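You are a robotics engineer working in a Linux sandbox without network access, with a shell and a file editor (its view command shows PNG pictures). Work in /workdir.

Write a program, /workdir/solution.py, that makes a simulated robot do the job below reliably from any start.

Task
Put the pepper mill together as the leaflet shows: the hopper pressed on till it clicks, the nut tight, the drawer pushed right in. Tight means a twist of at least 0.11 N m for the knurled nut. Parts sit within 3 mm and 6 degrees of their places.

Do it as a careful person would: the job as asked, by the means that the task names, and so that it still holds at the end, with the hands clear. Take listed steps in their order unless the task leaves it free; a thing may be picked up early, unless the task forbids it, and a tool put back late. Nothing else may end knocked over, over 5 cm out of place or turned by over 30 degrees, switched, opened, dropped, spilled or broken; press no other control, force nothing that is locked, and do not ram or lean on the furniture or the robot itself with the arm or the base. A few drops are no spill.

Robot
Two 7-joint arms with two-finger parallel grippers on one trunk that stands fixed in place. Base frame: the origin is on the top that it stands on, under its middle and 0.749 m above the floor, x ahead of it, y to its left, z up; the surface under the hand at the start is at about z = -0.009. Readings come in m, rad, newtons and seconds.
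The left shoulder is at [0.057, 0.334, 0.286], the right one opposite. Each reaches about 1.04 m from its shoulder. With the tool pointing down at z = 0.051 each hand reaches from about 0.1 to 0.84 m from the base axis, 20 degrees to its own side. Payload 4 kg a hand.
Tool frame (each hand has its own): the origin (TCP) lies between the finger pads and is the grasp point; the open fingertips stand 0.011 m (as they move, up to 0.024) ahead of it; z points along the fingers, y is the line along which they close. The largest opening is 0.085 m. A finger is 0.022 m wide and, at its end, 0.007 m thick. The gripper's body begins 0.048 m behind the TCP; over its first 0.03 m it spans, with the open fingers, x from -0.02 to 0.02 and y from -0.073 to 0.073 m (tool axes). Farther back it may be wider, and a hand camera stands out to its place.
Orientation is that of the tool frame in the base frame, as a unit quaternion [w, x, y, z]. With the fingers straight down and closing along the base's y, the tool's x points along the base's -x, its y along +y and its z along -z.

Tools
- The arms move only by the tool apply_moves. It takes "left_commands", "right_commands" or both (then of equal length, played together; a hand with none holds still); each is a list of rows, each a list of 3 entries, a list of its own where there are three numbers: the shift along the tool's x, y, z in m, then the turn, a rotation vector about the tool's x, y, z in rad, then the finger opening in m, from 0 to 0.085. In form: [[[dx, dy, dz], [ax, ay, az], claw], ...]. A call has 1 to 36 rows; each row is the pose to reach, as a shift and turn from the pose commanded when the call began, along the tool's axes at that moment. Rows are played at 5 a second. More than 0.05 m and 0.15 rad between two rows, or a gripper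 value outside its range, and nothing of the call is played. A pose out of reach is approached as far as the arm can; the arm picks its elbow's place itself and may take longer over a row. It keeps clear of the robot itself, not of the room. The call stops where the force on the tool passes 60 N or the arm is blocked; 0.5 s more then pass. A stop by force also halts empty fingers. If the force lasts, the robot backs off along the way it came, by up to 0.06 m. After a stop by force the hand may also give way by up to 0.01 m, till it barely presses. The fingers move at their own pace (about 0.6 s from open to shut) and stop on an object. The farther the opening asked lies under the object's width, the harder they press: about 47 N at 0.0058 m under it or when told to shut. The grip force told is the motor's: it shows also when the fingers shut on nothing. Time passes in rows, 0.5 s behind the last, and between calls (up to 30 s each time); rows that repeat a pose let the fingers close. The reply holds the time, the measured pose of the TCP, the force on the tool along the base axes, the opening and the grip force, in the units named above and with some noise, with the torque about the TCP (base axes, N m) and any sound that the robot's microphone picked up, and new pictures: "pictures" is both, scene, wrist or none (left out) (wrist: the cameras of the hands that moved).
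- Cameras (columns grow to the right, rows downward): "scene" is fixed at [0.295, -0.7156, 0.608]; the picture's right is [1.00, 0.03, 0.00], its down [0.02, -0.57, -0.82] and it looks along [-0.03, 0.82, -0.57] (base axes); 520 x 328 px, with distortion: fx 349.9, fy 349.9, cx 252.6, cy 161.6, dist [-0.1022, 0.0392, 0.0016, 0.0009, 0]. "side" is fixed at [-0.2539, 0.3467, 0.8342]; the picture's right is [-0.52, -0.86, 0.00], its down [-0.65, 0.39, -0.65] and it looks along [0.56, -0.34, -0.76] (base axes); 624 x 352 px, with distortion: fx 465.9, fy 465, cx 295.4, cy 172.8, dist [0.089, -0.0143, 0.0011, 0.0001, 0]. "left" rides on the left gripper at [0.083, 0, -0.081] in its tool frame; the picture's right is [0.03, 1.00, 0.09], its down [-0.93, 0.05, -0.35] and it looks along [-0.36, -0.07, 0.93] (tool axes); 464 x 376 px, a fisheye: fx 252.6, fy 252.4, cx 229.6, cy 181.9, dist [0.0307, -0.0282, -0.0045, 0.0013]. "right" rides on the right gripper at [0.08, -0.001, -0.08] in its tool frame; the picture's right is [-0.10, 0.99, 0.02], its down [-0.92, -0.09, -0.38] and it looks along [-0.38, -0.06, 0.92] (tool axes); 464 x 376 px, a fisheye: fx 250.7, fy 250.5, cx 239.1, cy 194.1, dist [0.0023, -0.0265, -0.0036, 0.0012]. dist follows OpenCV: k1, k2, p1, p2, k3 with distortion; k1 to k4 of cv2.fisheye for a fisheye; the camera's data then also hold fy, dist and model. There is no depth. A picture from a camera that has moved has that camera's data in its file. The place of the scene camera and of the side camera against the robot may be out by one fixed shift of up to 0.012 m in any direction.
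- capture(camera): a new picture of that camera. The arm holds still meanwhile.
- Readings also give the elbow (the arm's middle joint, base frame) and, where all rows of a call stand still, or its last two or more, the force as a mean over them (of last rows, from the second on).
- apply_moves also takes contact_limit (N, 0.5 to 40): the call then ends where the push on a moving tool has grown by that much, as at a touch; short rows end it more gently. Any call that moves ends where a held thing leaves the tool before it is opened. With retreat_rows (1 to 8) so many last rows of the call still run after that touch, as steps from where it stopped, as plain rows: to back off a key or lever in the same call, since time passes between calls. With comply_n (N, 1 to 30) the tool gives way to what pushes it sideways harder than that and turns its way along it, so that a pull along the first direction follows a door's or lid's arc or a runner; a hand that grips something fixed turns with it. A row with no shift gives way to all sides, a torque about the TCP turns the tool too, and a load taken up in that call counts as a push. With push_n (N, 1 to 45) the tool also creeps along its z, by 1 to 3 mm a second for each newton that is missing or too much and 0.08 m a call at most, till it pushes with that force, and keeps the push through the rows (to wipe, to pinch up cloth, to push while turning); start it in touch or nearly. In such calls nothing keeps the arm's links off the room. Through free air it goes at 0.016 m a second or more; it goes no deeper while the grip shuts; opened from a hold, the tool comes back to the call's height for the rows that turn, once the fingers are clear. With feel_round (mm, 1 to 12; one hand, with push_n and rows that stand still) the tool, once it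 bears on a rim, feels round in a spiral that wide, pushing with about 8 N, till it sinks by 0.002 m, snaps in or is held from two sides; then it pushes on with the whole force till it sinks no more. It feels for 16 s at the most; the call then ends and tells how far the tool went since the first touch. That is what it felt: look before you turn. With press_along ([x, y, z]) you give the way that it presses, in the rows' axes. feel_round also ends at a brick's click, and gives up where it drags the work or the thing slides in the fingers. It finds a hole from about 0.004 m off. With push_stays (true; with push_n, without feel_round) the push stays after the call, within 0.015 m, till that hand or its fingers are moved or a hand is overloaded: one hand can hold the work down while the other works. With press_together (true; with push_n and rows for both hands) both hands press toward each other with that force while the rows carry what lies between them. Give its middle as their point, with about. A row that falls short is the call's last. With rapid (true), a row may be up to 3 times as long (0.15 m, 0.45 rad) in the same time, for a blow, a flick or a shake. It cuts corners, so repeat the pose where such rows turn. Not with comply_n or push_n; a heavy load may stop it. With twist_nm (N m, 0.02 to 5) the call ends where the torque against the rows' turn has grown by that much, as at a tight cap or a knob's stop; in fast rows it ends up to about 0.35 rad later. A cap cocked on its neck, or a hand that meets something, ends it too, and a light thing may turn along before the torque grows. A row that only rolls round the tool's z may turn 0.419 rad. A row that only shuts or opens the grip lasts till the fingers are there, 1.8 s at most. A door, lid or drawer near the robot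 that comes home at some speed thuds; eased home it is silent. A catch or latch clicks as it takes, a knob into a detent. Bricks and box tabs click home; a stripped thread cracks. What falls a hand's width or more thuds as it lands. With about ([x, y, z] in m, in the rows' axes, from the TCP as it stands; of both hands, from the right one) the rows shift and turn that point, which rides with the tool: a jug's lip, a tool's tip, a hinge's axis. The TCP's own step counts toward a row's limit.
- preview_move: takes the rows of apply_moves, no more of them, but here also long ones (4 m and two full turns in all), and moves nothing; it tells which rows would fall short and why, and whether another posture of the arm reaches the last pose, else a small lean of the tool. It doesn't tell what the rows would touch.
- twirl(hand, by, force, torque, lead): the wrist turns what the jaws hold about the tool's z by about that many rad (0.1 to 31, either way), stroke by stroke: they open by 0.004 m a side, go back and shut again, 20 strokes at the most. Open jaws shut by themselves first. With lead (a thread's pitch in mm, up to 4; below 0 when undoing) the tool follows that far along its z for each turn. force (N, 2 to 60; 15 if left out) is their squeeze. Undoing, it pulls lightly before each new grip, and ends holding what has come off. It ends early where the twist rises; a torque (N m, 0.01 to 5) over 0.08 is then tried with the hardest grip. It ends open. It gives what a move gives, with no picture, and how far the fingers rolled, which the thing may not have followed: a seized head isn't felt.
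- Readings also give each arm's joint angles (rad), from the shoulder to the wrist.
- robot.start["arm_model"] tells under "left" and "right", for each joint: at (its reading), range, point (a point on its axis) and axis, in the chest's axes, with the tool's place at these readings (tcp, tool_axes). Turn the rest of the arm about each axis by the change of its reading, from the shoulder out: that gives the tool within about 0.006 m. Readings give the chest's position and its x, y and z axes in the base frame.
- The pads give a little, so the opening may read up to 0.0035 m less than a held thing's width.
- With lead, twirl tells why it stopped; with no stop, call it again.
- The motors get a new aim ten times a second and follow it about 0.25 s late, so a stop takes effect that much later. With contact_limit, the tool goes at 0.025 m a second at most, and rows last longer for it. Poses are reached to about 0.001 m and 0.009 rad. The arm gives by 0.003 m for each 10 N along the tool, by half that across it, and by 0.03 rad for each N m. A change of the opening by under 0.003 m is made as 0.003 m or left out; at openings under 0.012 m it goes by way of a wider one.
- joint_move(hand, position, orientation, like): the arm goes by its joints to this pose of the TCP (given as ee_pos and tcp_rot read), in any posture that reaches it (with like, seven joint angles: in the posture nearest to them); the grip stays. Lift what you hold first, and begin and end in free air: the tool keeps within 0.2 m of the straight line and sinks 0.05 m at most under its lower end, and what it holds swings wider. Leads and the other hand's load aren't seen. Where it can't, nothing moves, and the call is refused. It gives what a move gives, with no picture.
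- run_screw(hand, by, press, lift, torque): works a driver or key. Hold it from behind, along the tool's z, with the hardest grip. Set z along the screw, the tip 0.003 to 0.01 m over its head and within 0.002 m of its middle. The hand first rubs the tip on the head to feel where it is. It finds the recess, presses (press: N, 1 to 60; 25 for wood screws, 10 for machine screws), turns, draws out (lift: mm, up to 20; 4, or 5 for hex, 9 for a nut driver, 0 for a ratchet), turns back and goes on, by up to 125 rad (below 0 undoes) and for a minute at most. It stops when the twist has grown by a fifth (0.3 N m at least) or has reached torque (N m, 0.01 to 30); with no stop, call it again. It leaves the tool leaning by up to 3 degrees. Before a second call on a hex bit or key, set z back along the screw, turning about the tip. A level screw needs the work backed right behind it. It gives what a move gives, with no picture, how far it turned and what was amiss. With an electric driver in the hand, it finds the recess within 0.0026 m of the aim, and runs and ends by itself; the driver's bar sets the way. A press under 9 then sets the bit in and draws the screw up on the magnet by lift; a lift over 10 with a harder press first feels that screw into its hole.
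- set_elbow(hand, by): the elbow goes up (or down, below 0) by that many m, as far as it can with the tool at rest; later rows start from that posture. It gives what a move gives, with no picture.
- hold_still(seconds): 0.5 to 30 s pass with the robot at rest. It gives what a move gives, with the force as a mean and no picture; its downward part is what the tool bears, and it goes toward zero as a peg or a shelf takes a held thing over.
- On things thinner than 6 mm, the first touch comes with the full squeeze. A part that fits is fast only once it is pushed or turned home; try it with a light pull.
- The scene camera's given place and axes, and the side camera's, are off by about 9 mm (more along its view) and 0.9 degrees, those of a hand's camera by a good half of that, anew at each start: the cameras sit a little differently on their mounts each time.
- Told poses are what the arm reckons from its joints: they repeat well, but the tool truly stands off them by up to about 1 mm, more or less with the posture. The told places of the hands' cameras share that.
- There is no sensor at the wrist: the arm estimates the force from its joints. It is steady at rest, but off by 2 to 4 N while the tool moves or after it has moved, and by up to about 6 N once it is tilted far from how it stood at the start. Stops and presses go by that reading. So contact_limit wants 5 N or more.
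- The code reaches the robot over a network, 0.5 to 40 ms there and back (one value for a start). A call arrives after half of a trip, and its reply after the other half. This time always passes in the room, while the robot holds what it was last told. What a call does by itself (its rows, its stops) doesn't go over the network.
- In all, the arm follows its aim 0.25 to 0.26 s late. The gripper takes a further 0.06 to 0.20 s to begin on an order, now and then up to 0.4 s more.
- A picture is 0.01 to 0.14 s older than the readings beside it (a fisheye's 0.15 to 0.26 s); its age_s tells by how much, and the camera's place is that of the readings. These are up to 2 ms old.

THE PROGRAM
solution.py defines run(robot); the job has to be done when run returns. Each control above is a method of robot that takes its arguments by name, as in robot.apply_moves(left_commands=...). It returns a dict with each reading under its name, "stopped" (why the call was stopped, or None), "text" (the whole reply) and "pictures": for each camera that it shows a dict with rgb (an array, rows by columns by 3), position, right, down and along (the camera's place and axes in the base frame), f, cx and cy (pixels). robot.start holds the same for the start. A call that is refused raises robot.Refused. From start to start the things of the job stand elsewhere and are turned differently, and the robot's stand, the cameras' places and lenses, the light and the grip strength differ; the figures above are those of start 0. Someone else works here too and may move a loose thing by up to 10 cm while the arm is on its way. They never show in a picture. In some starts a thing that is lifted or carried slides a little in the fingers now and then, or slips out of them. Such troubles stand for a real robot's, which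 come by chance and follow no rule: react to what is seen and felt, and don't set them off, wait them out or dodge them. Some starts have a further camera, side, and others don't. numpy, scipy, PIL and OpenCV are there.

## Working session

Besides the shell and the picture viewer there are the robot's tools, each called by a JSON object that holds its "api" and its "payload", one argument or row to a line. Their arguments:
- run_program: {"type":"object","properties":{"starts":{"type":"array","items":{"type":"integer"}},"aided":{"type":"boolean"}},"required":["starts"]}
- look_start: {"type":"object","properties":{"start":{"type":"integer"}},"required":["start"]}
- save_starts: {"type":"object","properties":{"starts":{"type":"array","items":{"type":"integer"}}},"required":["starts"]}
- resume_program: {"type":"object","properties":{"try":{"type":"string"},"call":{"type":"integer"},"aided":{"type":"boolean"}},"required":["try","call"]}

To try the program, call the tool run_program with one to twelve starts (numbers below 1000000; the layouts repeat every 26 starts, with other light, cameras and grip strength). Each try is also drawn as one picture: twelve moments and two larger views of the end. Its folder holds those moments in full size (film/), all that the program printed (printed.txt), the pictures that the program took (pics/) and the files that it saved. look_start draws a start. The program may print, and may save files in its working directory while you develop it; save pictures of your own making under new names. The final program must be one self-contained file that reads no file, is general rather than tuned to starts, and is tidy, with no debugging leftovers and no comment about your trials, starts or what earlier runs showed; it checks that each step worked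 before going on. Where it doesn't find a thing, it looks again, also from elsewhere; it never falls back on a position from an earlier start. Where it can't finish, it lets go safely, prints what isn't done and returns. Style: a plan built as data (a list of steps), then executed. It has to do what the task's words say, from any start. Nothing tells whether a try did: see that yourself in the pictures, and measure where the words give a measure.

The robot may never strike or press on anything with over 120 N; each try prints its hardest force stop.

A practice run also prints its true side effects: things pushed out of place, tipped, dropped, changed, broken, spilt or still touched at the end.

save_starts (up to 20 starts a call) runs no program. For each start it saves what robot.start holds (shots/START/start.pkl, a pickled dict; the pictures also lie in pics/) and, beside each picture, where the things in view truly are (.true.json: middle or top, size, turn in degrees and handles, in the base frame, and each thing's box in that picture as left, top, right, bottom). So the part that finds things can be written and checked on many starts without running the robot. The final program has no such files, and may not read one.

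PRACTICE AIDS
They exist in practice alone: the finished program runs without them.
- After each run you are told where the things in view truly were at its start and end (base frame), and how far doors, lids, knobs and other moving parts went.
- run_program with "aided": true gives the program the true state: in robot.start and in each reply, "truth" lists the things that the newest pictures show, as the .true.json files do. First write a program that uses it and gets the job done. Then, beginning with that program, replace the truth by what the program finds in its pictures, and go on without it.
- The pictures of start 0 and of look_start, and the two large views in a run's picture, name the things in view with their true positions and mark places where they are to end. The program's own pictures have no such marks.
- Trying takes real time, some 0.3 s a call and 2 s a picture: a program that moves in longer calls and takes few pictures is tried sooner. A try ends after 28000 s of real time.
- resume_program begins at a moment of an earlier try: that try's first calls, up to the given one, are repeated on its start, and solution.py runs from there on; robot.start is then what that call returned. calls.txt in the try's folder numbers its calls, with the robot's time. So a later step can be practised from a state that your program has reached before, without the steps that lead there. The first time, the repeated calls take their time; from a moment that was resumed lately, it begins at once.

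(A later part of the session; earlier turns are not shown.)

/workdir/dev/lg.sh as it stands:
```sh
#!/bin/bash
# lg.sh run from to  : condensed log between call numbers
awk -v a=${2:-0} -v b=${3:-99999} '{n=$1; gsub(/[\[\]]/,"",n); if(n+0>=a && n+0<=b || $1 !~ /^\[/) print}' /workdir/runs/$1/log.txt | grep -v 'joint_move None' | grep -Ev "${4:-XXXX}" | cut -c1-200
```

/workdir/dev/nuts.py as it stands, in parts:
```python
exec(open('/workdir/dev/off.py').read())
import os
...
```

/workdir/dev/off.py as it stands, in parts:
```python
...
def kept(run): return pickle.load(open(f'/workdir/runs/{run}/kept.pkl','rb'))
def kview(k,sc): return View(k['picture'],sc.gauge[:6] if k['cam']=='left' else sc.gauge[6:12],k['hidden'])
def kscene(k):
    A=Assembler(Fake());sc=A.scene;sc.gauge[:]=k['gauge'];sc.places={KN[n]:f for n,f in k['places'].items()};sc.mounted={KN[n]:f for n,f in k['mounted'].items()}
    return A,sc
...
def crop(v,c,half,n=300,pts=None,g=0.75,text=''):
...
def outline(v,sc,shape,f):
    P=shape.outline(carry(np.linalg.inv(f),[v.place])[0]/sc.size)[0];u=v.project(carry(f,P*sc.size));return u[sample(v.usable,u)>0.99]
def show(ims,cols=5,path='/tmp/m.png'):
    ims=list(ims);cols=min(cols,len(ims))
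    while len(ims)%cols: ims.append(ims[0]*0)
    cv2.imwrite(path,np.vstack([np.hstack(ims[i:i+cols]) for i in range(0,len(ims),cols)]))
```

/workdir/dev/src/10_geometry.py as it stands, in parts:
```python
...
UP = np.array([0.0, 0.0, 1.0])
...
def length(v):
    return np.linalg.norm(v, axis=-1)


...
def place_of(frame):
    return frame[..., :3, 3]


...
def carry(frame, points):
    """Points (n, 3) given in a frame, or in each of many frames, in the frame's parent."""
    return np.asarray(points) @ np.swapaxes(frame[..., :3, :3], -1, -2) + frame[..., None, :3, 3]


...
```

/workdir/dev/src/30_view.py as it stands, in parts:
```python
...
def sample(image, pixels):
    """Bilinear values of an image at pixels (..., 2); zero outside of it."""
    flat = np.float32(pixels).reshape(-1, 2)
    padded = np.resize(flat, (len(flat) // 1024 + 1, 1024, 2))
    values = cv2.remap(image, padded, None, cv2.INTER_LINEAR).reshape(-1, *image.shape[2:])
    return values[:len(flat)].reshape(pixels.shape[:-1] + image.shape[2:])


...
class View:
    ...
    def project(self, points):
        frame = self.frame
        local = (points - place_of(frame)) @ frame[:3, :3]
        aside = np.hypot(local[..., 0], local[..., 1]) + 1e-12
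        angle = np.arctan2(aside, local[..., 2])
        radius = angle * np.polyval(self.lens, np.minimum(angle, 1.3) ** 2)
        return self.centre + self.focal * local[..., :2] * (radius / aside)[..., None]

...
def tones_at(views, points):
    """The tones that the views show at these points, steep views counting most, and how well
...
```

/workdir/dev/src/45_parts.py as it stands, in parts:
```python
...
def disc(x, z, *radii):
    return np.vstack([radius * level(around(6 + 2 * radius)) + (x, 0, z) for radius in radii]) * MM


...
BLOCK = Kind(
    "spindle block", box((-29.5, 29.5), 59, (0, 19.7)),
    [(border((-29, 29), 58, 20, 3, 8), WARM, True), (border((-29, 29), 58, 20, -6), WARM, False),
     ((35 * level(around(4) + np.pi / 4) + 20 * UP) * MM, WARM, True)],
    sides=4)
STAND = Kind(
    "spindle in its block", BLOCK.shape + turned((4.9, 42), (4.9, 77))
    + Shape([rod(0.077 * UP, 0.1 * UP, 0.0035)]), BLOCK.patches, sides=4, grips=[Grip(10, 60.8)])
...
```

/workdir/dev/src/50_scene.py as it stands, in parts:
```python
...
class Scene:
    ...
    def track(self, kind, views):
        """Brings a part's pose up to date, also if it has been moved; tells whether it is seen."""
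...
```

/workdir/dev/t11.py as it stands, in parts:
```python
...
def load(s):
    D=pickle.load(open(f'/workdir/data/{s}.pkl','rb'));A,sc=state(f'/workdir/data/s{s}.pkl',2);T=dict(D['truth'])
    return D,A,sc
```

{"api": "run_program", "payload": {
  "starts": [33,34,35,36,37,38],
  "aided": true
}}

```text
start 33: the program ran to its end; ended at 2226 s after 1222 calls; force stops 0; side effects: mill spindle was dropped, not set down; picture: runs/039_start33/film.png
truly, at the start (base frame, m): pepper mill case middle [0.303, -0.189, 0.03], turned 21.0 degrees; grinder spindle middle [0.16, -0.107, 0.042], turned -9.0 degrees; burr ring middle [0.091, 0.035, 0.0], turned -88.0 degrees; hopper lid middle [0.3, -0.048, -0.005], turned 126.0 degrees; crank middle [0.086, -0.215, 0.007], turned 22.0 degrees; pepper drawer middle [0.176, -0.002, 0.008], turned 47.0 degrees; brass hopper middle [0.233, 0.214, 0.007], turned 142.0 degrees; knurled nut middle [0.107, 0.183, -0.001], turned 128.0 degrees; pillar candle middle [0.337, -0.393, 0.023], turned -53.0 degrees; wide pane middle [0.221, -0.468, 0.055], turned 3.0 degrees; pepper mill leaflet middle [0.505, -0.114, 0.116], turned -81.0 degrees; wide pane middle [0.223, -0.512, 0.055], turned 3.0 degrees; narrow pane middle [0.226, -0.556, 0.055], turned 3.0 degrees; brass finial middle [0.247, -0.327, 0.0], turned -64.0 degrees; brass finial middle [0.219, -0.414, 0.0], turned -87.0 degrees; narrow pane middle [0.228, -0.6, 0.055], turned 3.0 degrees
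truly, at the end (base frame, m): pepper mill case middle [0.303, -0.189, 0.03], turned 21.0 degrees; grinder spindle middle [0.16, -0.101, 0.042], turned -9.0 degrees; burr ring middle [0.091, 0.035, 0.0], turned -88.0 degrees; hopper lid middle [0.3, -0.048, -0.005], turned 126.0 degrees; crank middle [0.086, -0.215, 0.007], turned 22.0 degrees; pepper drawer middle [0.176, -0.002, 0.008], turned 47.0 degrees; brass hopper middle [0.233, 0.214, 0.007], turned 142.0 degrees; knurled nut middle [0.107, 0.183, -0.001], turned 128.0 degrees
the spindle in the case: test drop
the spindle in the case: the spindle was not found
the spindle in the case: the spindle was not found
the spindle in the case: the spindle was not found
the spindle in the case: the spindle was not found
the spindle in the case: the spindle was not found
the spindle in the case: the spindle was not found
the spindle in the case: the left hand was stopped: stopped in row 12 (left hand): the arm was blocked (forearm on something outside); the commanded pose is now the measured one
Not done: the spindle in the case; the burr ring in the case; the hopper on the case; the hopper clicked home; the lid on the hopper; the crank on the spindle's square; the nut on the thread; the nut tight; the crank pointing as on the leaflet; the drawer in its opening; the drawer right in

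start 34: the program ran to its end; ended at 2245 s after 1244 calls; force stops 0; side effects: mill spindle was dropped, not set down; picture: runs/039_start34/film.png
truly, at the start (base frame, m): pepper mill case middle [0.138, 0.205, 0.036], turned -150.0 degrees; grinder spindle middle [0.154, 0.034, 0.048], turned -30.0 degrees; burr ring middle [0.24, 0.28, 0.007], turned -4.0 degrees; hopper lid middle [0.252, -0.078, 0.003], turned -114.0 degrees; crank middle [0.367, -0.004, 0.014], turned -82.0 degrees; pepper drawer middle [0.328, 0.132, 0.015], turned -162.0 degrees; brass hopper middle [0.237, 0.443, 0.014], turned -161.0 degrees; knurled nut middle [0.289, 0.37, 0.006], turned 53.0 degrees; pepper mill leaflet middle [0.557, 0.108, 0.124], turned -97.0 degrees; spindle block middle [0.154, 0.034, 0.007], turned -104.0 degrees; brass finial middle [0.234, -0.211, 0.008], turned -87.0 degrees
truly, at the end (base frame, m): pepper mill case middle [0.193, 0.12, 0.036], turned 52.0 degrees; grinder spindle middle [0.156, 0.033, 0.048], turned 6.0 degrees; burr ring middle [0.24, 0.28, 0.007], turned -4.0 degrees; hopper lid middle [0.252, -0.078, 0.003], turned -114.0 degrees; crank middle [0.367, -0.004, 0.014], turned -82.0 degrees; pepper drawer middle [0.328, 0.132, 0.015], turned -162.0 degrees; brass hopper middle [0.237, 0.443, 0.014], turned -161.0 degrees; knurled nut middle [0.289, 0.37, 0.006], turned 53.0 degrees
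the case in reach of both hands: the case was not where it had been seen
the spindle in the case: test drop
the spindle in the case: the spindle was not found
the spindle in the case: the spindle was not found
the spindle in the case: the spindle was not found
the spindle in the case: the spindle was not found
the spindle in the case: the spindle was not found
the spindle in the case: there is no way to take the spindle
the spindle in the case: there is no way to take the spindle
Not done: the spindle in the case; the burr ring in the case; the hopper on the case; the hopper clicked home; the lid on the hopper; the crank on the spindle's square; the nut on the thread; the nut tight; the crank pointing as on the leaflet; the drawer in its opening; the drawer right in

start 35: the program ran to its end; ended at 1892 s after 1053 calls; force stops 0; side effects: none; picture: runs/039_start35/film.png
truly, at the start (base frame, m): pepper mill case middle [0.347, -0.052, 0.034], turned 20.0 degrees; grinder spindle middle [0.524, -0.046, 0.046], turned -134.0 degrees; burr ring middle [0.216, -0.021, 0.004], turned 103.0 degrees; hopper lid middle [0.465, -0.232, -0.001], turned -54.0 degrees; crank middle [0.362, -0.203, 0.01], turned 66.0 degrees; pepper drawer middle [0.241, -0.109, 0.012], turned 117.0 degrees; brass hopper middle [0.117, -0.15, 0.01], turned -109.0 degrees; knurled nut middle [0.248, 0.028, 0.003], turned -104.0 degrees; pepper mill leaflet middle [0.431, 0.21, 0.135], turned -6.0 degrees; spindle block middle [0.524, -0.046, 0.004], turned -11.0 degrees; brass finial middle [0.612, -0.048, 0.004], turned 52.0 degrees; pillar candle middle [0.723, 0.038, 0.024], turned 23.0 degrees; brass finial middle [0.646, -0.081, 0.004], turned 17.0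 degrees; wide pane middle [0.77, -0.049, 0.056], turned 92.0 degrees; brass finial middle [0.698, -0.054, 0.004], turned -1.0 degrees; wide pane middle [0.812, -0.048, 0.056], turned 92.0 degrees
truly, at the end (base frame, m): pepper mill case middle [0.347, -0.052, 0.034], turned 20.0 degrees; grinder spindle middle [0.526, -0.044, 0.046], turned -166.0 degrees; burr ring middle [0.216, -0.021, 0.004], turned 103.0 degrees; hopper lid middle [0.465, -0.232, -0.001], turned -54.0 degrees; crank middle [0.362, -0.203, 0.01], turned 66.0 degrees; pepper drawer middle [0.241, -0.109, 0.012], turned 117.0 degrees; brass hopper middle [0.117, -0.15, 0.01], turned -109.0 degrees; knurled nut middle [0.248, 0.028, 0.003], turned -104.0 degrees
the spindle in the case: the part slipped out of the right hand
the spindle in the case: the spindle was not found
the spindle in the case: the spindle was not found
the spindle in the case: the spindle was not found
the spindle in the case: the spindle was not found
the spindle in the case: the spindle was not found
the spindle in the case: the spindle was not found
the spindle in the case: the spindle was not found
Not done: the spindle in the case; the burr ring in the case; the hopper on the case; the hopper clicked home; the lid on the hopper; the crank on the spindle's square; the nut on the thread; the nut tight; the crank pointing as on the leaflet; the drawer in its opening; the drawer right in

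start 36: the program ran to its end; ended at 1798 s after 984 calls; force stops 0; side effects: none; picture: runs/039_start36/film.png
truly, at the start (base frame, m): pepper mill case middle [0.306, -0.11, 0.029], turned -93.0 degrees; grinder spindle middle [0.521, -0.011, 0.041], turned -106.0 degrees; burr ring middle [0.421, -0.205, 0.0], turned -16.0 degrees; hopper lid middle [0.444, -0.021, -0.004], turned -139.0 degrees; crank middle [0.504, 0.091, 0.007], turned 116.0 degrees; pepper drawer middle [0.234, 0.049, 0.008], turned 37.0 degrees; brass hopper middle [0.174, -0.32, 0.007], turned -170.0 degrees; knurled nut middle [0.233, -0.202, -0.001], turned -137.0 degrees; pepper mill leaflet middle [0.462, 0.262, 0.129], turned 9.0 degrees; spindle block middle [0.521, -0.011, 0.0], turned -11.0 degrees; pillar candle middle [0.707, 0.025, 0.024], turned -36.0 degrees; brass finial middle [0.681, -0.035, 0.0], turned 40.0 degrees
truly, at the end (base frame, m): pepper mill case middle [0.305, -0.11, 0.029], turned -93.0 degrees; grinder spindle middle [0.304, -0.11, 0.083], turned -8.0 degrees; burr ring middle [0.304, -0.11, 0.068], turned 160.0 degrees; hopper lid middle [0.305, -0.11, 0.105], turned 35.0 degrees; crank middle [0.539, 0.013, 0.008], turned -69.0 degrees; pepper drawer middle [0.234, 0.049, 0.008], turned 37.0 degrees; brass hopper middle [0.305, -0.11, 0.084], turned 74.0 degrees; knurled nut middle [0.233, -0.202, -0.001], turned -137.0 degrees
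the lid on the hopper: test drop
the crank on the spindle's square: test drop
the crank on the spindle's square: the crank has been moved
the crank on the spindle's square: the crank is not between the fingers as it should be
the crank on the spindle's square: the crank is not between the fingers as it should be
the crank on the spindle's square: the right hand touched something too early
the crank on the spindle's square: the right hand touched something too early
the crank on the spindle's square: the left hand touched something too early
the crank on the spindle's square: the left hand touched something too early
Not done: the crank on the spindle's square; the nut on the thread; the nut tight; the crank pointing as on the leaflet; the drawer in its opening; the drawer right in

start 37: the program ran to its end; ended at 1647 s after 949 calls; force stops 0; side effects: none; picture: runs/039_start37/film.png
truly, at the start (base frame, m): pepper mill case middle [0.419, -0.033, 0.032], turned 49.0 degrees; grinder spindle middle [0.44, -0.184, 0.044], turned -47.0 degrees; burr ring middle [0.187, -0.209, 0.003], turned -46.0 degrees; hopper lid middle [0.424, -0.275, -0.001], turned -162.0 degrees; crank middle [0.589, -0.117, 0.01], turned 131.0 degrees; pepper drawer middle [0.325, -0.227, 0.011], turned -27.0 degrees; brass hopper middle [0.137, -0.125, 0.01], turned 148.0 degrees; knurled nut middle [0.215, -0.023, 0.002], turned 134.0 degrees; pepper mill leaflet middle [0.455, 0.181, 0.131], turned 13.0 degrees; spindle block middle [0.44, -0.184, 0.004], turned -11.0 degrees; pillar candle middle [0.701, -0.03, 0.027], turned 12.0 degrees; brass finial middle [0.727, -0.188, 0.005], turned 45.0 degrees; brass finial middle [0.672, -0.135, 0.005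], turned -17.0 degrees; brass finial middle [0.749, -0.148, 0.005], turned -4.0 degrees
truly, at the end (base frame, m): pepper mill case middle [0.418, -0.03, 0.032], turned 43.0 degrees; grinder spindle middle [0.418, -0.03, 0.085], turned -50.0 degrees; burr ring middle [0.418, -0.03, 0.07], turned -69.0 degrees; hopper lid middle [0.418, -0.03, 0.107], turned 167.0 degrees; crank middle [0.44, -0.012, 0.127], turned 41.0 degrees; pepper drawer middle [0.429, -0.041, 0.021], turned 43.0 degrees; brass hopper middle [0.418, -0.03, 0.086], turned 93.0 degrees; knurled nut middle [0.419, -0.03, 0.129], turned -2.0 degrees
the burr ring in the case: the burr ring has been moved
the hopper clicked home: the hopper did not click
the lid on the hopper: test drop
the crank on the spindle's square: test drop
the drawer in its opening: the part slipped out of the right hand
the drawer in its opening: the part slipped out of the right hand
The pepper mill is put together.

start 38: the program ran to its end; ended at 2208 s after 1364 calls; force stops 0; side effects: mill nut on the floor; picture: runs/039_start38/film.png
truly, at the start (base frame, m): pepper mill case middle [0.701, -0.328, 0.031], turned -122.0 degrees; grinder spindle middle [0.342, -0.313, 0.043], turned 132.0 degrees; burr ring middle [0.727, -0.485, 0.0], turned 4.0 degrees; hopper lid middle [0.525, -0.188, -0.004], turned 174.0 degrees; crank middle [0.425, -0.237, 0.007], turned -40.0 degrees; pepper drawer middle [0.488, -0.546, 0.009], turned 38.0 degrees; brass hopper middle [0.788, -0.532, 0.007], turned -18.0 degrees; knurled nut middle [0.574, -0.365, -0.001], turned 41.0 degrees; pepper mill leaflet middle [0.278, -0.61, 0.122], turned 118.0 degrees; wide pane middle [0.22, -0.079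, 0.057], turned -137.0 degrees; brass finial middle [0.326, -0.12, 0.001], turned 133.0 degrees; wide pane middle [0.189, -0.047, 0.057], turned -137.0 degrees; brass finial middle [0.318, -0.189, 0.001], turned 138.0 degrees; brass finial middle [0.258, -0.117, 0.001], turned 138.0 degrees; narrow pane middle [0.158, -0.014, 0.057], turned -137.0 degrees
truly, at the end (base frame, m): pepper mill case middle [0.703, -0.329, 0.031], turned -122.0 degrees; grinder spindle middle [0.703, -0.329, 0.087], turned -158.0 degrees; burr ring middle [0.703, -0.329, 0.071], turned 116.0 degrees; hopper lid middle [0.703, -0.329, 0.11], turned -36.0 degrees; crank middle [0.715, -0.358, 0.128], turned -67.0 degrees; pepper drawer middle [0.488, -0.546, 0.009], turned 38.0 degrees; brass hopper middle [0.703, -0.329, 0.087], turned 148.0 degrees; knurled nut middle [0.467, 0.102, -0.739], turned 19.0 degrees
the burr ring in the case: test drop
the hopper on the case: the part slipped out of the right hand
the hopper on the case: the part slipped out of the right hand
the hopper on the case: test drop
the crank on the spindle's square: test drop
the nut on the thread: test drop
the nut on the thread: the part slipped out of the right hand
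the nut on the thread: the nut is not where it was seen
the nut on the thread: the nut was not found
the nut on the thread: there is no way to take the nut
the nut on the thread: there is no way to take the nut
the nut on the thread: there is no way to take the nut
the nut on the thread: there is no way to take the nut
Not done: the nut on the thread; the nut tight; the crank pointing as on the leaflet; the drawer in its opening; the drawer right in
```

```bash
cd /workdir && cat > /tmp/c.py <<'E'
exec(open('/workdir/dev/off.py').read())
ims=[]
for run in ('039_start33','039_start34','039_start35'):
    K=kept(run)
    L=[(int(l[1:l.index(']')]),l) for l in open(f'/workdir/runs/{run}/log.txt') if '] track spindle block' in l]
    print(run,[l.strip() for c,l in L[:3]])
    if not L: continue
    i=next(i for i,k in enumerate(K) if k['call']==L[0][0]);A,sc=kscene(K[i]);V=[kview(k,sc) for k in K[i-1:i+1]]
    sc.track(BLOCK,V);f=sc.places[BLOCK]
    for z,r in ((24,4),(24,7),(20,8),(22,9),(40,3),(60,2)): print(z,r,tones_at(V,carry(f,disc(0,z,r)*sc.size))[0].mean(0))
    for v in V: ims.append(crop(v,place_of(f)+0.04*UP,0.07,300,[(outline(v,sc,STAND.shape,f),(0,255,0))]))
show(ims,4)
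E
python /tmp/c.py; sed -n 1,131p dev/src/30_view.py
```

```text
039_start33 ['[125] track spindle block 2 0.37 [ 3.32 -0.16]', '[276] track spindle block 2 0.31 [-1.03 -0.26]', '[457] track spindle block 2 0.39 [-0.5   0.15]']
24 4 [0.21 0.78 0.79 0.47 0.   0.  ]
24 7 [0.39 0.54 0.61 0.42 0.   0.  ]
20 8 [0.49 0.45 0.51 0.37 0.   0.  ]
22 9 [0.57 0.32 0.43 0.36 0.   0.01]
40 3 [0.11 0.57 0.87 0.68 0.   0.13]
60 2 [0.46 0.02 0.26 0.43 0.06 0.42]
039_start34 ['[210] track spindle block 2 0.49 [-2.11  1.79]', '[387] track spindle block 2 0.5 [-0.25  0.32]', '[539] track spindle block 2 0.53 [ 0.33 -0.15]']
24 4 [0.29 0.61 0.7  0.43 0.   0.15]
24 7 [0.51 0.42 0.49 0.27 0.   0.08]
20 8 [0.65 0.29 0.34 0.2  0.   0.07]
22 9 [0.7  0.24 0.3  0.2  0.   0.06]
40 3 [0.1  0.43 0.8  0.76 0.   0.39]
60 2 [0.   0.02 0.76 0.55 0.12 0.54]
039_start35 ['[130] track spindle block 2 0.48 [-0.13 -1.85]', '[258] track spindle block 2 0.42 [-0.46  0.5 ]', '[395] track spindle block 2 0.61 [0.63 0.21]']
24 4 [0.57 0.4  0.43 0.11 0.   0.  ]
24 7 [0.71 0.28 0.29 0.13 0.   0.  ]
20 8 [0.8  0.19 0.2  0.08 0.   0.  ]
22 9 [0.81 0.16 0.19 0.12 0.   0.01]
40 3 [0.42 0.43 0.53 0.36 0.   0.06]
60 2 [0.53 0.   0.25 0.37 0.03 0.21]


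# ---------------------------------------------------------------------------- pictures

MOUNT_SPREAD = np.array([0.003, 0.003, 0.005, 0.006, 0.006, 0.006])
WARM, BLACK, GREY, BUSY, BARE, GLINTING = range(6)


def sample(image, pixels):
    """Bilinear values of an image at pixels (..., 2); zero outside of it."""
    flat = np.float32(pixels).reshape(-1, 2)
    padded = np.resize(flat, (len(flat) // 1024 + 1, 1024, 2))
    values = cv2.remap(image, padded, None, cv2.INTER_LINEAR).reshape(-1, *image.shape[2:])
    return values[:len(flat)].reshape(pixels.shape[:-1] + image.shape[2:])


def ramp(values, low, high):
    return np.clip((values - low) / (high - low), 0, 1)


def blur(image, sigma):
    return cv2.GaussianBlur(np.float32(image), (0, 0), sigma)


class View:
    """A picture of a hand's fisheye camera.

    `mount` is the shift and turn by which that camera sits off its told place; all views of one
    camera share it. `hidden` are balls (x, y, z, radius) in the base frame that block the view.
    """

    def __init__(self, picture, mount, hidden):
        axes = np.column_stack([picture[name] for name in ("right", "down", "along")])
        self.told = pose(picture["position"], Rotation.from_matrix(axes).as_matrix())
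        self.mount = mount
        self.focal = np.array([picture["f"], picture["fy"]])
        self.centre = np.array([picture["cx"], picture["cy"]])
        self.lens = np.r_[np.array(picture["dist"])[::-1], 1.0]
        self.rgb = np.asarray(picture["rgb"])
        self.pixels = np.indices(self.rgb.shape[1::-1]).T.astype(float)
        rays = self.rays(self.pixels)
        black = ndimage.label(blur(self.rgb.max(-1), 1) < 12)[0]
        corners = np.isin(black, black[[0, 0, -1, -1], [0, -1, 0, -1]]) & (black > 0)
        usable = ~ndimage.binary_dilation(corners, iterations=9)
        for ball in hidden:
            toward = ball[:3] - self.place
            usable &= rays @ toward < np.sqrt(max(toward @ toward - ball[3] ** 2, 1e-6))
        self.usable = np.float32(ndimage.binary_erosion(usable))

    @property
    def frame(self):
        return self.told @ pose(self.mount[:3], rotation(self.mount[3:]))

    @property
    def place(self):
        return place_of(self.frame)

    def project(self, points):
        frame = self.frame
        local = (points - place_of(frame)) @ frame[:3, :3]
        aside = np.hypot(local[..., 0], local[..., 1]) + 1e-12
        angle = np.arctan2(aside, local[..., 2])
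        radius = angle * np.polyval(self.lens, np.minimum(angle, 1.3) ** 2)
        return self.centre + self.focal * local[..., :2] * (radius / aside)[..., None]

    def rays(self, pixels):
        flat = (pixels - self.centre) / self.focal
        angles = np.linspace(0, 1.4, 300)
        angle = np.interp(length(flat), angles * np.polyval(self.lens, angles ** 2), angles)[..., None]
        return np.concatenate([unit(flat) * np.sin(angle), np.cos(angle)], -1) @ self.frame[:3, :3].T

    def without(self, points):
        """This view with the patch left out that a thing with these corners covers."""
        rest = copy.copy(self)
        hull = cv2.convexHull(np.int32(self.project(points).round()))
        rest.usable = cv2.polylines(cv2.fillConvexPoly(self.usable.copy(), hull, 0), [hull], True, 0, 3)
        return rest

    def tones(self):
        """How far each pixel has each of the tones, judged against the table."""
        logs = np.log(blur(self.rgb, 0.6) + 6)
        light, warmth = logs.mean(-1), logs[..., 0] - logs[..., 2]
        uneven = blur(np.hypot(*np.gradient(blur(light, 0.9))), 1.0)
        usable = self.usable > 0
        bright = usable & (light > np.percentile(light[usable], 70) - 0.5)
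        warmth -= np.percentile(blur(warmth, 2)[bright], 30)
        bare = bright & (np.abs(blur(warmth, 2)) < 0.12) & (blur(uneven, 2) < 0.012)
        dark = blur(light * bare, 16) / (blur(bare, 16) + 1e-9) - light
        warm = ramp(warmth, 0.15, 0.35)
        cool = [ramp(dark, 0.5, 0.8), ramp(dark, 0.2, 0.45), ramp(uneven, 0.012, 0.035)]
        cool.append((1 - ramp(dark, 0.3, 0.5)) * (1 - ramp(uneven, 0.018, 0.03)))
        across = 2 * round(0.006 * self.focal[0] / max(self.place[2], 0.1)) + 1
        spot = cv2.getStructuringElement(cv2.MORPH_ELLIPSE, (across, across))
        glint = cv2.morphologyEx(light, cv2.MORPH_TOPHAT, spot) * (1 - warm) * (1 - cool[1])
        cool.append(ramp(cv2.dilate(glint, spot), 0.07, 0.17))
        return np.dstack([warm] + [(1 - warm) * tone for tone in cool]).astype(np.float32)

    def gradients(self):
        light = blur((self.rgb / (np.percentile(self.rgb, 75) + 10)) ** 2, 0.7)
        gain = 0.5 / np.sqrt(blur(light.mean(-1), 4) + 0.02)[..., None]
        vivid = 2 * light - light.mean(-1, keepdims=True)
        return [gain * gradient for gradient in np.gradient(vivid, axis=(1, 0))]

    def edges_near(self, pixels, across, reach):
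        """For each pixel: how far off the likeliest edge lies along `across`, and how clear it is."""
        offsets = np.arange(-np.ceil(2 * reach) - 1, np.ceil(2 * reach) + 1.1, 0.5)
        line = pixels[:, None] + offsets[:, None] * across[:, None]
        by_column, by_row = (sample(gradient, line) for gradient in self.gradients)
        column, row = across.T[..., None, None]
        steep = length(by_column * column + by_row * row)
        clear = steep ** 2 / (steep ** 2 + 6 * length(by_column * row - by_row * column) ** 2 + 3e-4)
        before, at, after = steep[:, :-2], steep[:, 1:-1], steep[:, 2:]
        clear = (clear * (sample(self.usable, line) > 0.99))[:, 1:-1] * ((at > before) & (at >= after))
        offset = offsets[1:-1] + 0.25 * (after - before) / np.maximum(2 * at - before - after, 1e-6)
        merit = clear * np.sqrt(at) * np.exp(-0.5 * (offsets[1:-1] / reach) ** 2)
        best = np.arange(len(pixels)), merit.argmax(1)
        return offset[best] * (clear[best] > 0), clear[best]

    def features(self):
        grey = np.sqrt(blur(self.rgb.mean(-1), 0.5))
        grey = np.uint8(np.clip(grey / np.percentile(grey, 90) * 235, 0, 255))
        finder = cv2.SIFT_create(900, 4, 0.02, 10, 1.3, enable_precise_upscale=True)
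        spots, looks = finder.detectAndCompute(grey, np.uint8(blur(self.usable, 3) > 0.95))
        if not spots:
            return np.zeros((0, 2)), np.zeros((0, 128))
        return np.array([spot.pt for spot in spots]), unit(np.sqrt(looks))
```

View /tmp/m.png

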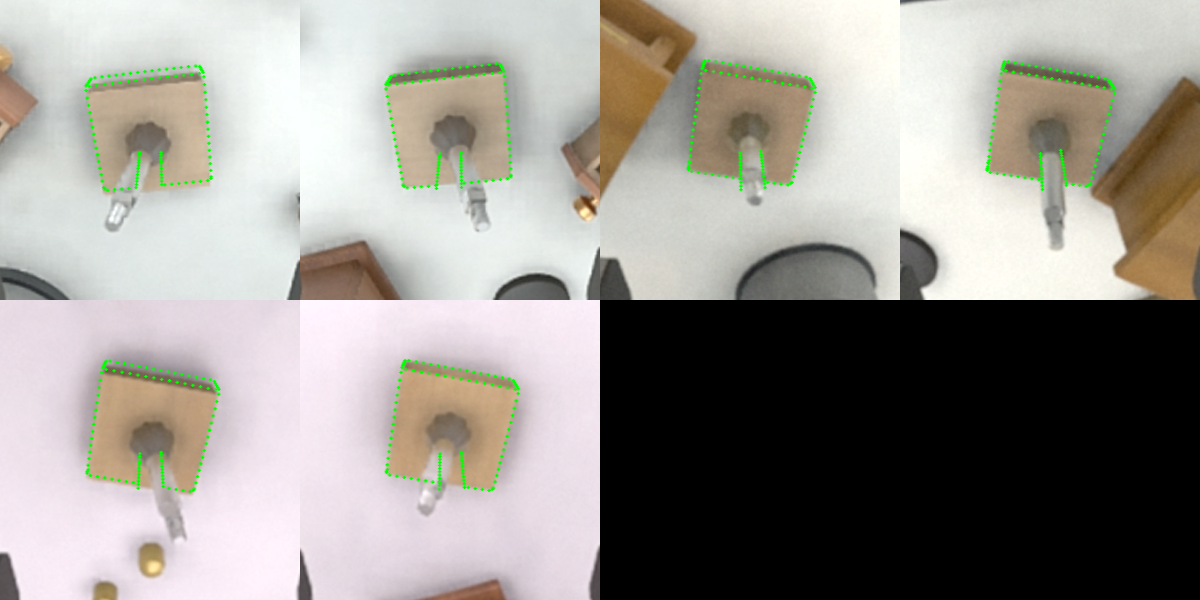

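```bash
cd /workdir && cat > /tmp/c.py <<'E'
exec(open('/workdir/dev/off.py').read())
ims=[]
for run in ('039_start33','039_start34','039_start35','039_start36','039_start37','034_start4','034_start5','034_start6','034_start24','035_start15'):
    K=kept(run);out={0:[],1:[]};tilts=set()
    for k in K[14:150]:
        A,sc=None,None
        f=k['places'].get('spindle block',k['places'].get('spindle#1'))
        if f is None or length((k['tool']-f)[:2,3])>0.07 or k['tool'][2,3]>0.25 or k['held']: continue
        A,sc=kscene(k);v=kview(k,sc);t=k['truth'];inb=int(length(np.array(t['grinder spindle']['centre'])[:2]-f[:2,3])<0.02)
        if inb: tilts.add(t['grinder spindle']['tilt'])
        P=[v.project(carry(f,disc(0,21,r)*sc.size)) for r in (8,23)]
        if sample(v.usable,P[1]).min()<0.99: continue
        a,b=[np.median(sample(v.rgb.mean(-1),p)) for p in P];out[inb].append(round(np.log(b/a),2))
        if not inb and len(out[0])==1: ims.append(crop(v,place_of(f)+0.02*UP,0.05,250))
    print(run,out,tilts)
show(ims,5)
E
python /tmp/c.py
```

```text
039_start33 {0: [], 1: [0.7, 0.74, 0.7, 0.6, 0.55, 0.5, 0.66, 0.63, 0.71, 0.59, 0.71, 0.62, 0.72]} {0, 1, 8}
039_start34 {0: [], 1: [0.63, 0.46, 0.51, 0.58, 0.46, 0.48, 0.46, 0.47, 0.49, 0.46, 0.5, 0.44]} {0, 1, 8}
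039_start35 {0: [], 1: [0.58, 0.51, 0.53, 0.52, 0.44, 0.55, 0.49, 0.46, 0.57, 0.47, 0.59, 0.5, 0.54, 0.6, 0.47, 0.56]} {0, 7}
039_start36 {0: [0.08, 0.09, 0.04, 0.04, 0.07, 0.05, 0.08, 0.04, 0.04, 0.07, 0.07, 0.1], 1: [0.91, 0.94, 0.84]} {0, 1}
039_start37 {0: [], 1: [0.68, 0.72, 0.76]} {0}
034_start4 {0: [], 1: [0.71, 0.75, 0.68]} {0}
034_start5 {0: [], 1: [0.78, 0.81, 0.82, 0.67]} {0}
034_start6 {0: [], 1: [0.52, 0.69, 0.65, 0.65]} {0}
034_start24 {0: [], 1: [0.43, 0.75, 0.63, 0.69]} {0, 1}
035_start15 {0: [], 1: [0.65, 0.76, 0.67]} {0}
```

View /tmp/m.png

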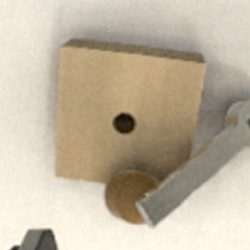

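```bash
cd /workdir && grep -B4 "was blocked" runs/039_start33/log.txt | cut -c1-200 | head -6; python - <<'E'
import pickle,numpy as np
np.set_printoptions(precision=2,suppress=True)
K=pickle.load(open('/workdir/runs/039_start33/kept.pkl','rb'))
for k in K[-3:]: print(k['call'],k['cam'],k['tool'][:3,3],k['tool'][:3,2])
S=pickle.load(open('/workdir/runs/039_start33/states.pkl','rb'));r=S[15]['readings'];print(r['left_ee_pos'],r['left_elbow'],r['left_joint angles'],[(b[0][:3,3],b[1]) for b in S[15]['boards']])
E
grep -E "touch|press|did not click" runs/039_start37/log.txt | cut -c1-70; a=$(grep "DROP nut" runs/039_start38/log.txt | tr -d '[]' | cut -d' ' -f1); dev/lg.sh 039_start38 $a 9999 'search|stray|bias|stripes' | cut -c1-190 | head -40; dev/lg.sh 039_start34 94 210 'search|stray|bias|track' | cut -c1-150
```

```text
[1213]   > apply_moves None ['left hand out of reach, approached as far as the arm can']  2209.1
[1214]   > apply_moves None ['left hand out of reach, approached as far as the arm can']  2210.1
[1214]   stray left 0.187 [0.1  0.45 0.14 0.58 0.27 0.04 0.15]
[1218] search spindle in its block [[], []]
[1220]   > apply_moves stopped in row 12 (left hand): the arm was blocked (forearm on something outside); the commanded pose is now the measured one []  2221.6
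[1220] !! the left hand was stopped: stopped in row 12 (left hand): the arm was blocked (forearm on something outside); the commanded pose is now the measured one
1207 left [0.21 0.34 0.35] [-0.25  0.01 -0.97]
1212 left [0.21 0.34 0.35] [-0.25 -0.01 -0.97]
1218 left [0.64 0.09 0.42] [-0.   -0.48 -0.88]
[0.5379, 0.4595, 0.4701] [0.233, 0.414, 0.66] [-0.421, 0.475, 0.105, 0.763, -0.396, 1.913, -1.152] [(array([ 0.54, -0.1 ,  0.12]), (np.float64(0.23466049852784857), np.float64(0.184855320271323), 0.054)), (array([ 0.58, -0.63,  0.12]), (np.float64(0.19929250860859318), np.float64(0.18401694286401368), 0.054))]
[261] touch 113 2.355350486974564 stopped in row 14 (right hand): the 
[262] press 15  124.39999999999999 44.0
[263] press 25  121.5 43.5
[264] press 35  123.1 41.9
[265] press 45  119.9 46.699999999999996
[267] !! the hopper did not click
[283] touch 113 2.4094995740202294 stopped in row 12 (right hand): the
[284] press 15  124.2 44.8
[285] press 25  124.39999999999999 43.2
[286] press 35 snap 123.1 43.2
[665] touch 151.5 1.1066894456848997 stopped in row 14 (right hand): t
[710] DROP nut [ 0.57 -0.36  0.19]
[710] !! test drop
[710] == the nut on the thread 1046.8 710
[734]   settle [('nut', 5, 0.3), ('nut#3', -1, 0.08)]
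[734] hold nut ('right', 0.0, 21.5, 0.0) 0.0
[743] track nut 2 0.25 [0.78 0.16]
[743]   settle [('nut', -2, 0.25), ('nut#3', -1, 0.1)]
[743] hold nut ('right', 0.0, 21.5, 0.0) 0.0
[750] track nut 1 0.36 [0.16 0.39]
[750]   err nut [ 0.45 -0.37 -0.71] 
[758] grip nut 21.2 21.5 [ 0.38  0.01 -0.01]
[769] grip nut 21.2 21.5 [-0.42  0.37 -0.21]
[771] hover 0.0 0.0 16 4
[773]   > apply_moves stopped in row 4 (right hand): the held thing left the tool; the commanded pose is now the measured one [] thud, thud [ 0.64 -0.32  0.2 ] 1137.5
[773] !! the part slipped out of the right hand
[773] == the nut on the thread 1137.5 773
[774]   > apply_moves None [] thud 1138.5
[903]   settle [('nut#2', 66, 0.01), ('nut#2', -103, 0.01)]
[903] hold nut None 14.0
[903] hold nut None 24
[915]   > apply_moves None ['right hand out of reach, approached as far as the arm can']  1388.3
[917]   > set_elbow None ['right hand out of reach, approached as far as the arm can']  1389.1
[917]   refused right 0.006 [-0.48  0.02  0.5  -0.04  0.01  0.   -0.79]
[919]   > set_elbow None ['right hand out of reach, approached as far as the arm can']  1389.9
[919]   refused right 0.006 [-0.48  0.02  0.5  -0.04  0.01  0.   -0.79]
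[921]   > set_elbow None ['right hand out of reach, approached as far as the arm can']  1390.7
[921]   refused right 0.006 [-0.48  0.02  0.5  -0.04  0.01  0.   -0.79]
[921] track nut 1 0.0 [ 0.73 -1.23]
[921] !! the nut is not where it was seen
[921] == the nut on the thread 1390.7 921
[1148] !! the nut was not found
[1148] == the nut on the thread 1799.6 1148
[1318]   settle [('nut', 2, 0.0), ('nut#3', -1, 0.12)]
[1318] hold nut None 14.0
[1318] hold nut None 24
[1332] track nut 2 0.13 [-3.48  0.4 ]
[1332] !! there is no way to take the nut
[1332] == the nut on the thread 2152.1 1332
[1332] hold nut None 14.0
[1332] hold nut None 24
[110]   err case [ 0.5  -1.54 -0.55] -89.5
[110] shades [0.04135408531062604, None, -0.036767409979081865, -0.15849895805494005]
[110]   err case [ 0.5  -1.54 -0.55] 0.5
[110] places [(array([0.14, 0.2 ]), 2.1, 118.07, 'right'), (array([0.17, 0.17]), -0.65, 2.19, 'right')]
[110] hold case ('right', 0.0, 32, 0.0) 0.0
[120] hold case ('right', 0.0, 32, 0.0) 0.0
[127]   err case [ 0.09 -1.12 -1.08] 0.5
[133] grip case 30.8 31.1 [-0.07 -0.16 -1.03]
[160] !! the case was not where it had been seen
[160] == the case in reach of both hands 283.4 160
[174]   err case [-0.52 -1.98 -0.18] -0.8
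[174] shades [0.5063766995273146, 0.0556903787112272, -0.08200143895937458, 0.03792417146806589]
[174]   err case [-0.52 -1.98 -0.18] -0.8
[174] places [(array([0.19, 0.12]), -0.68, -0.62, 'right'), (array([0.17, 0.17]), -0.68, 2.23, 'right')]
[174] == the spindle in the case 299.8 174
[174] hold spindle in its block ('right', 0.0, 10, 0.0) 0.0
[183] hold spindle in its block ('right', 0.0, 10, 0.0) 0.0
[186]   err spindle in its block [-0.19 -1.92 -0.38] -179.6
[192] grip spindle in its block 9.5 9.7 [-0.31 -0.6  -0.18]
[196]   > apply_moves None [] thud 331.3
[197] DROP spindle [0.15 0.03 0.22]
[197] !! test drop
[197] == the spindle in the case 333.0 197
```

View /workdir/runs/039_start38/film.png

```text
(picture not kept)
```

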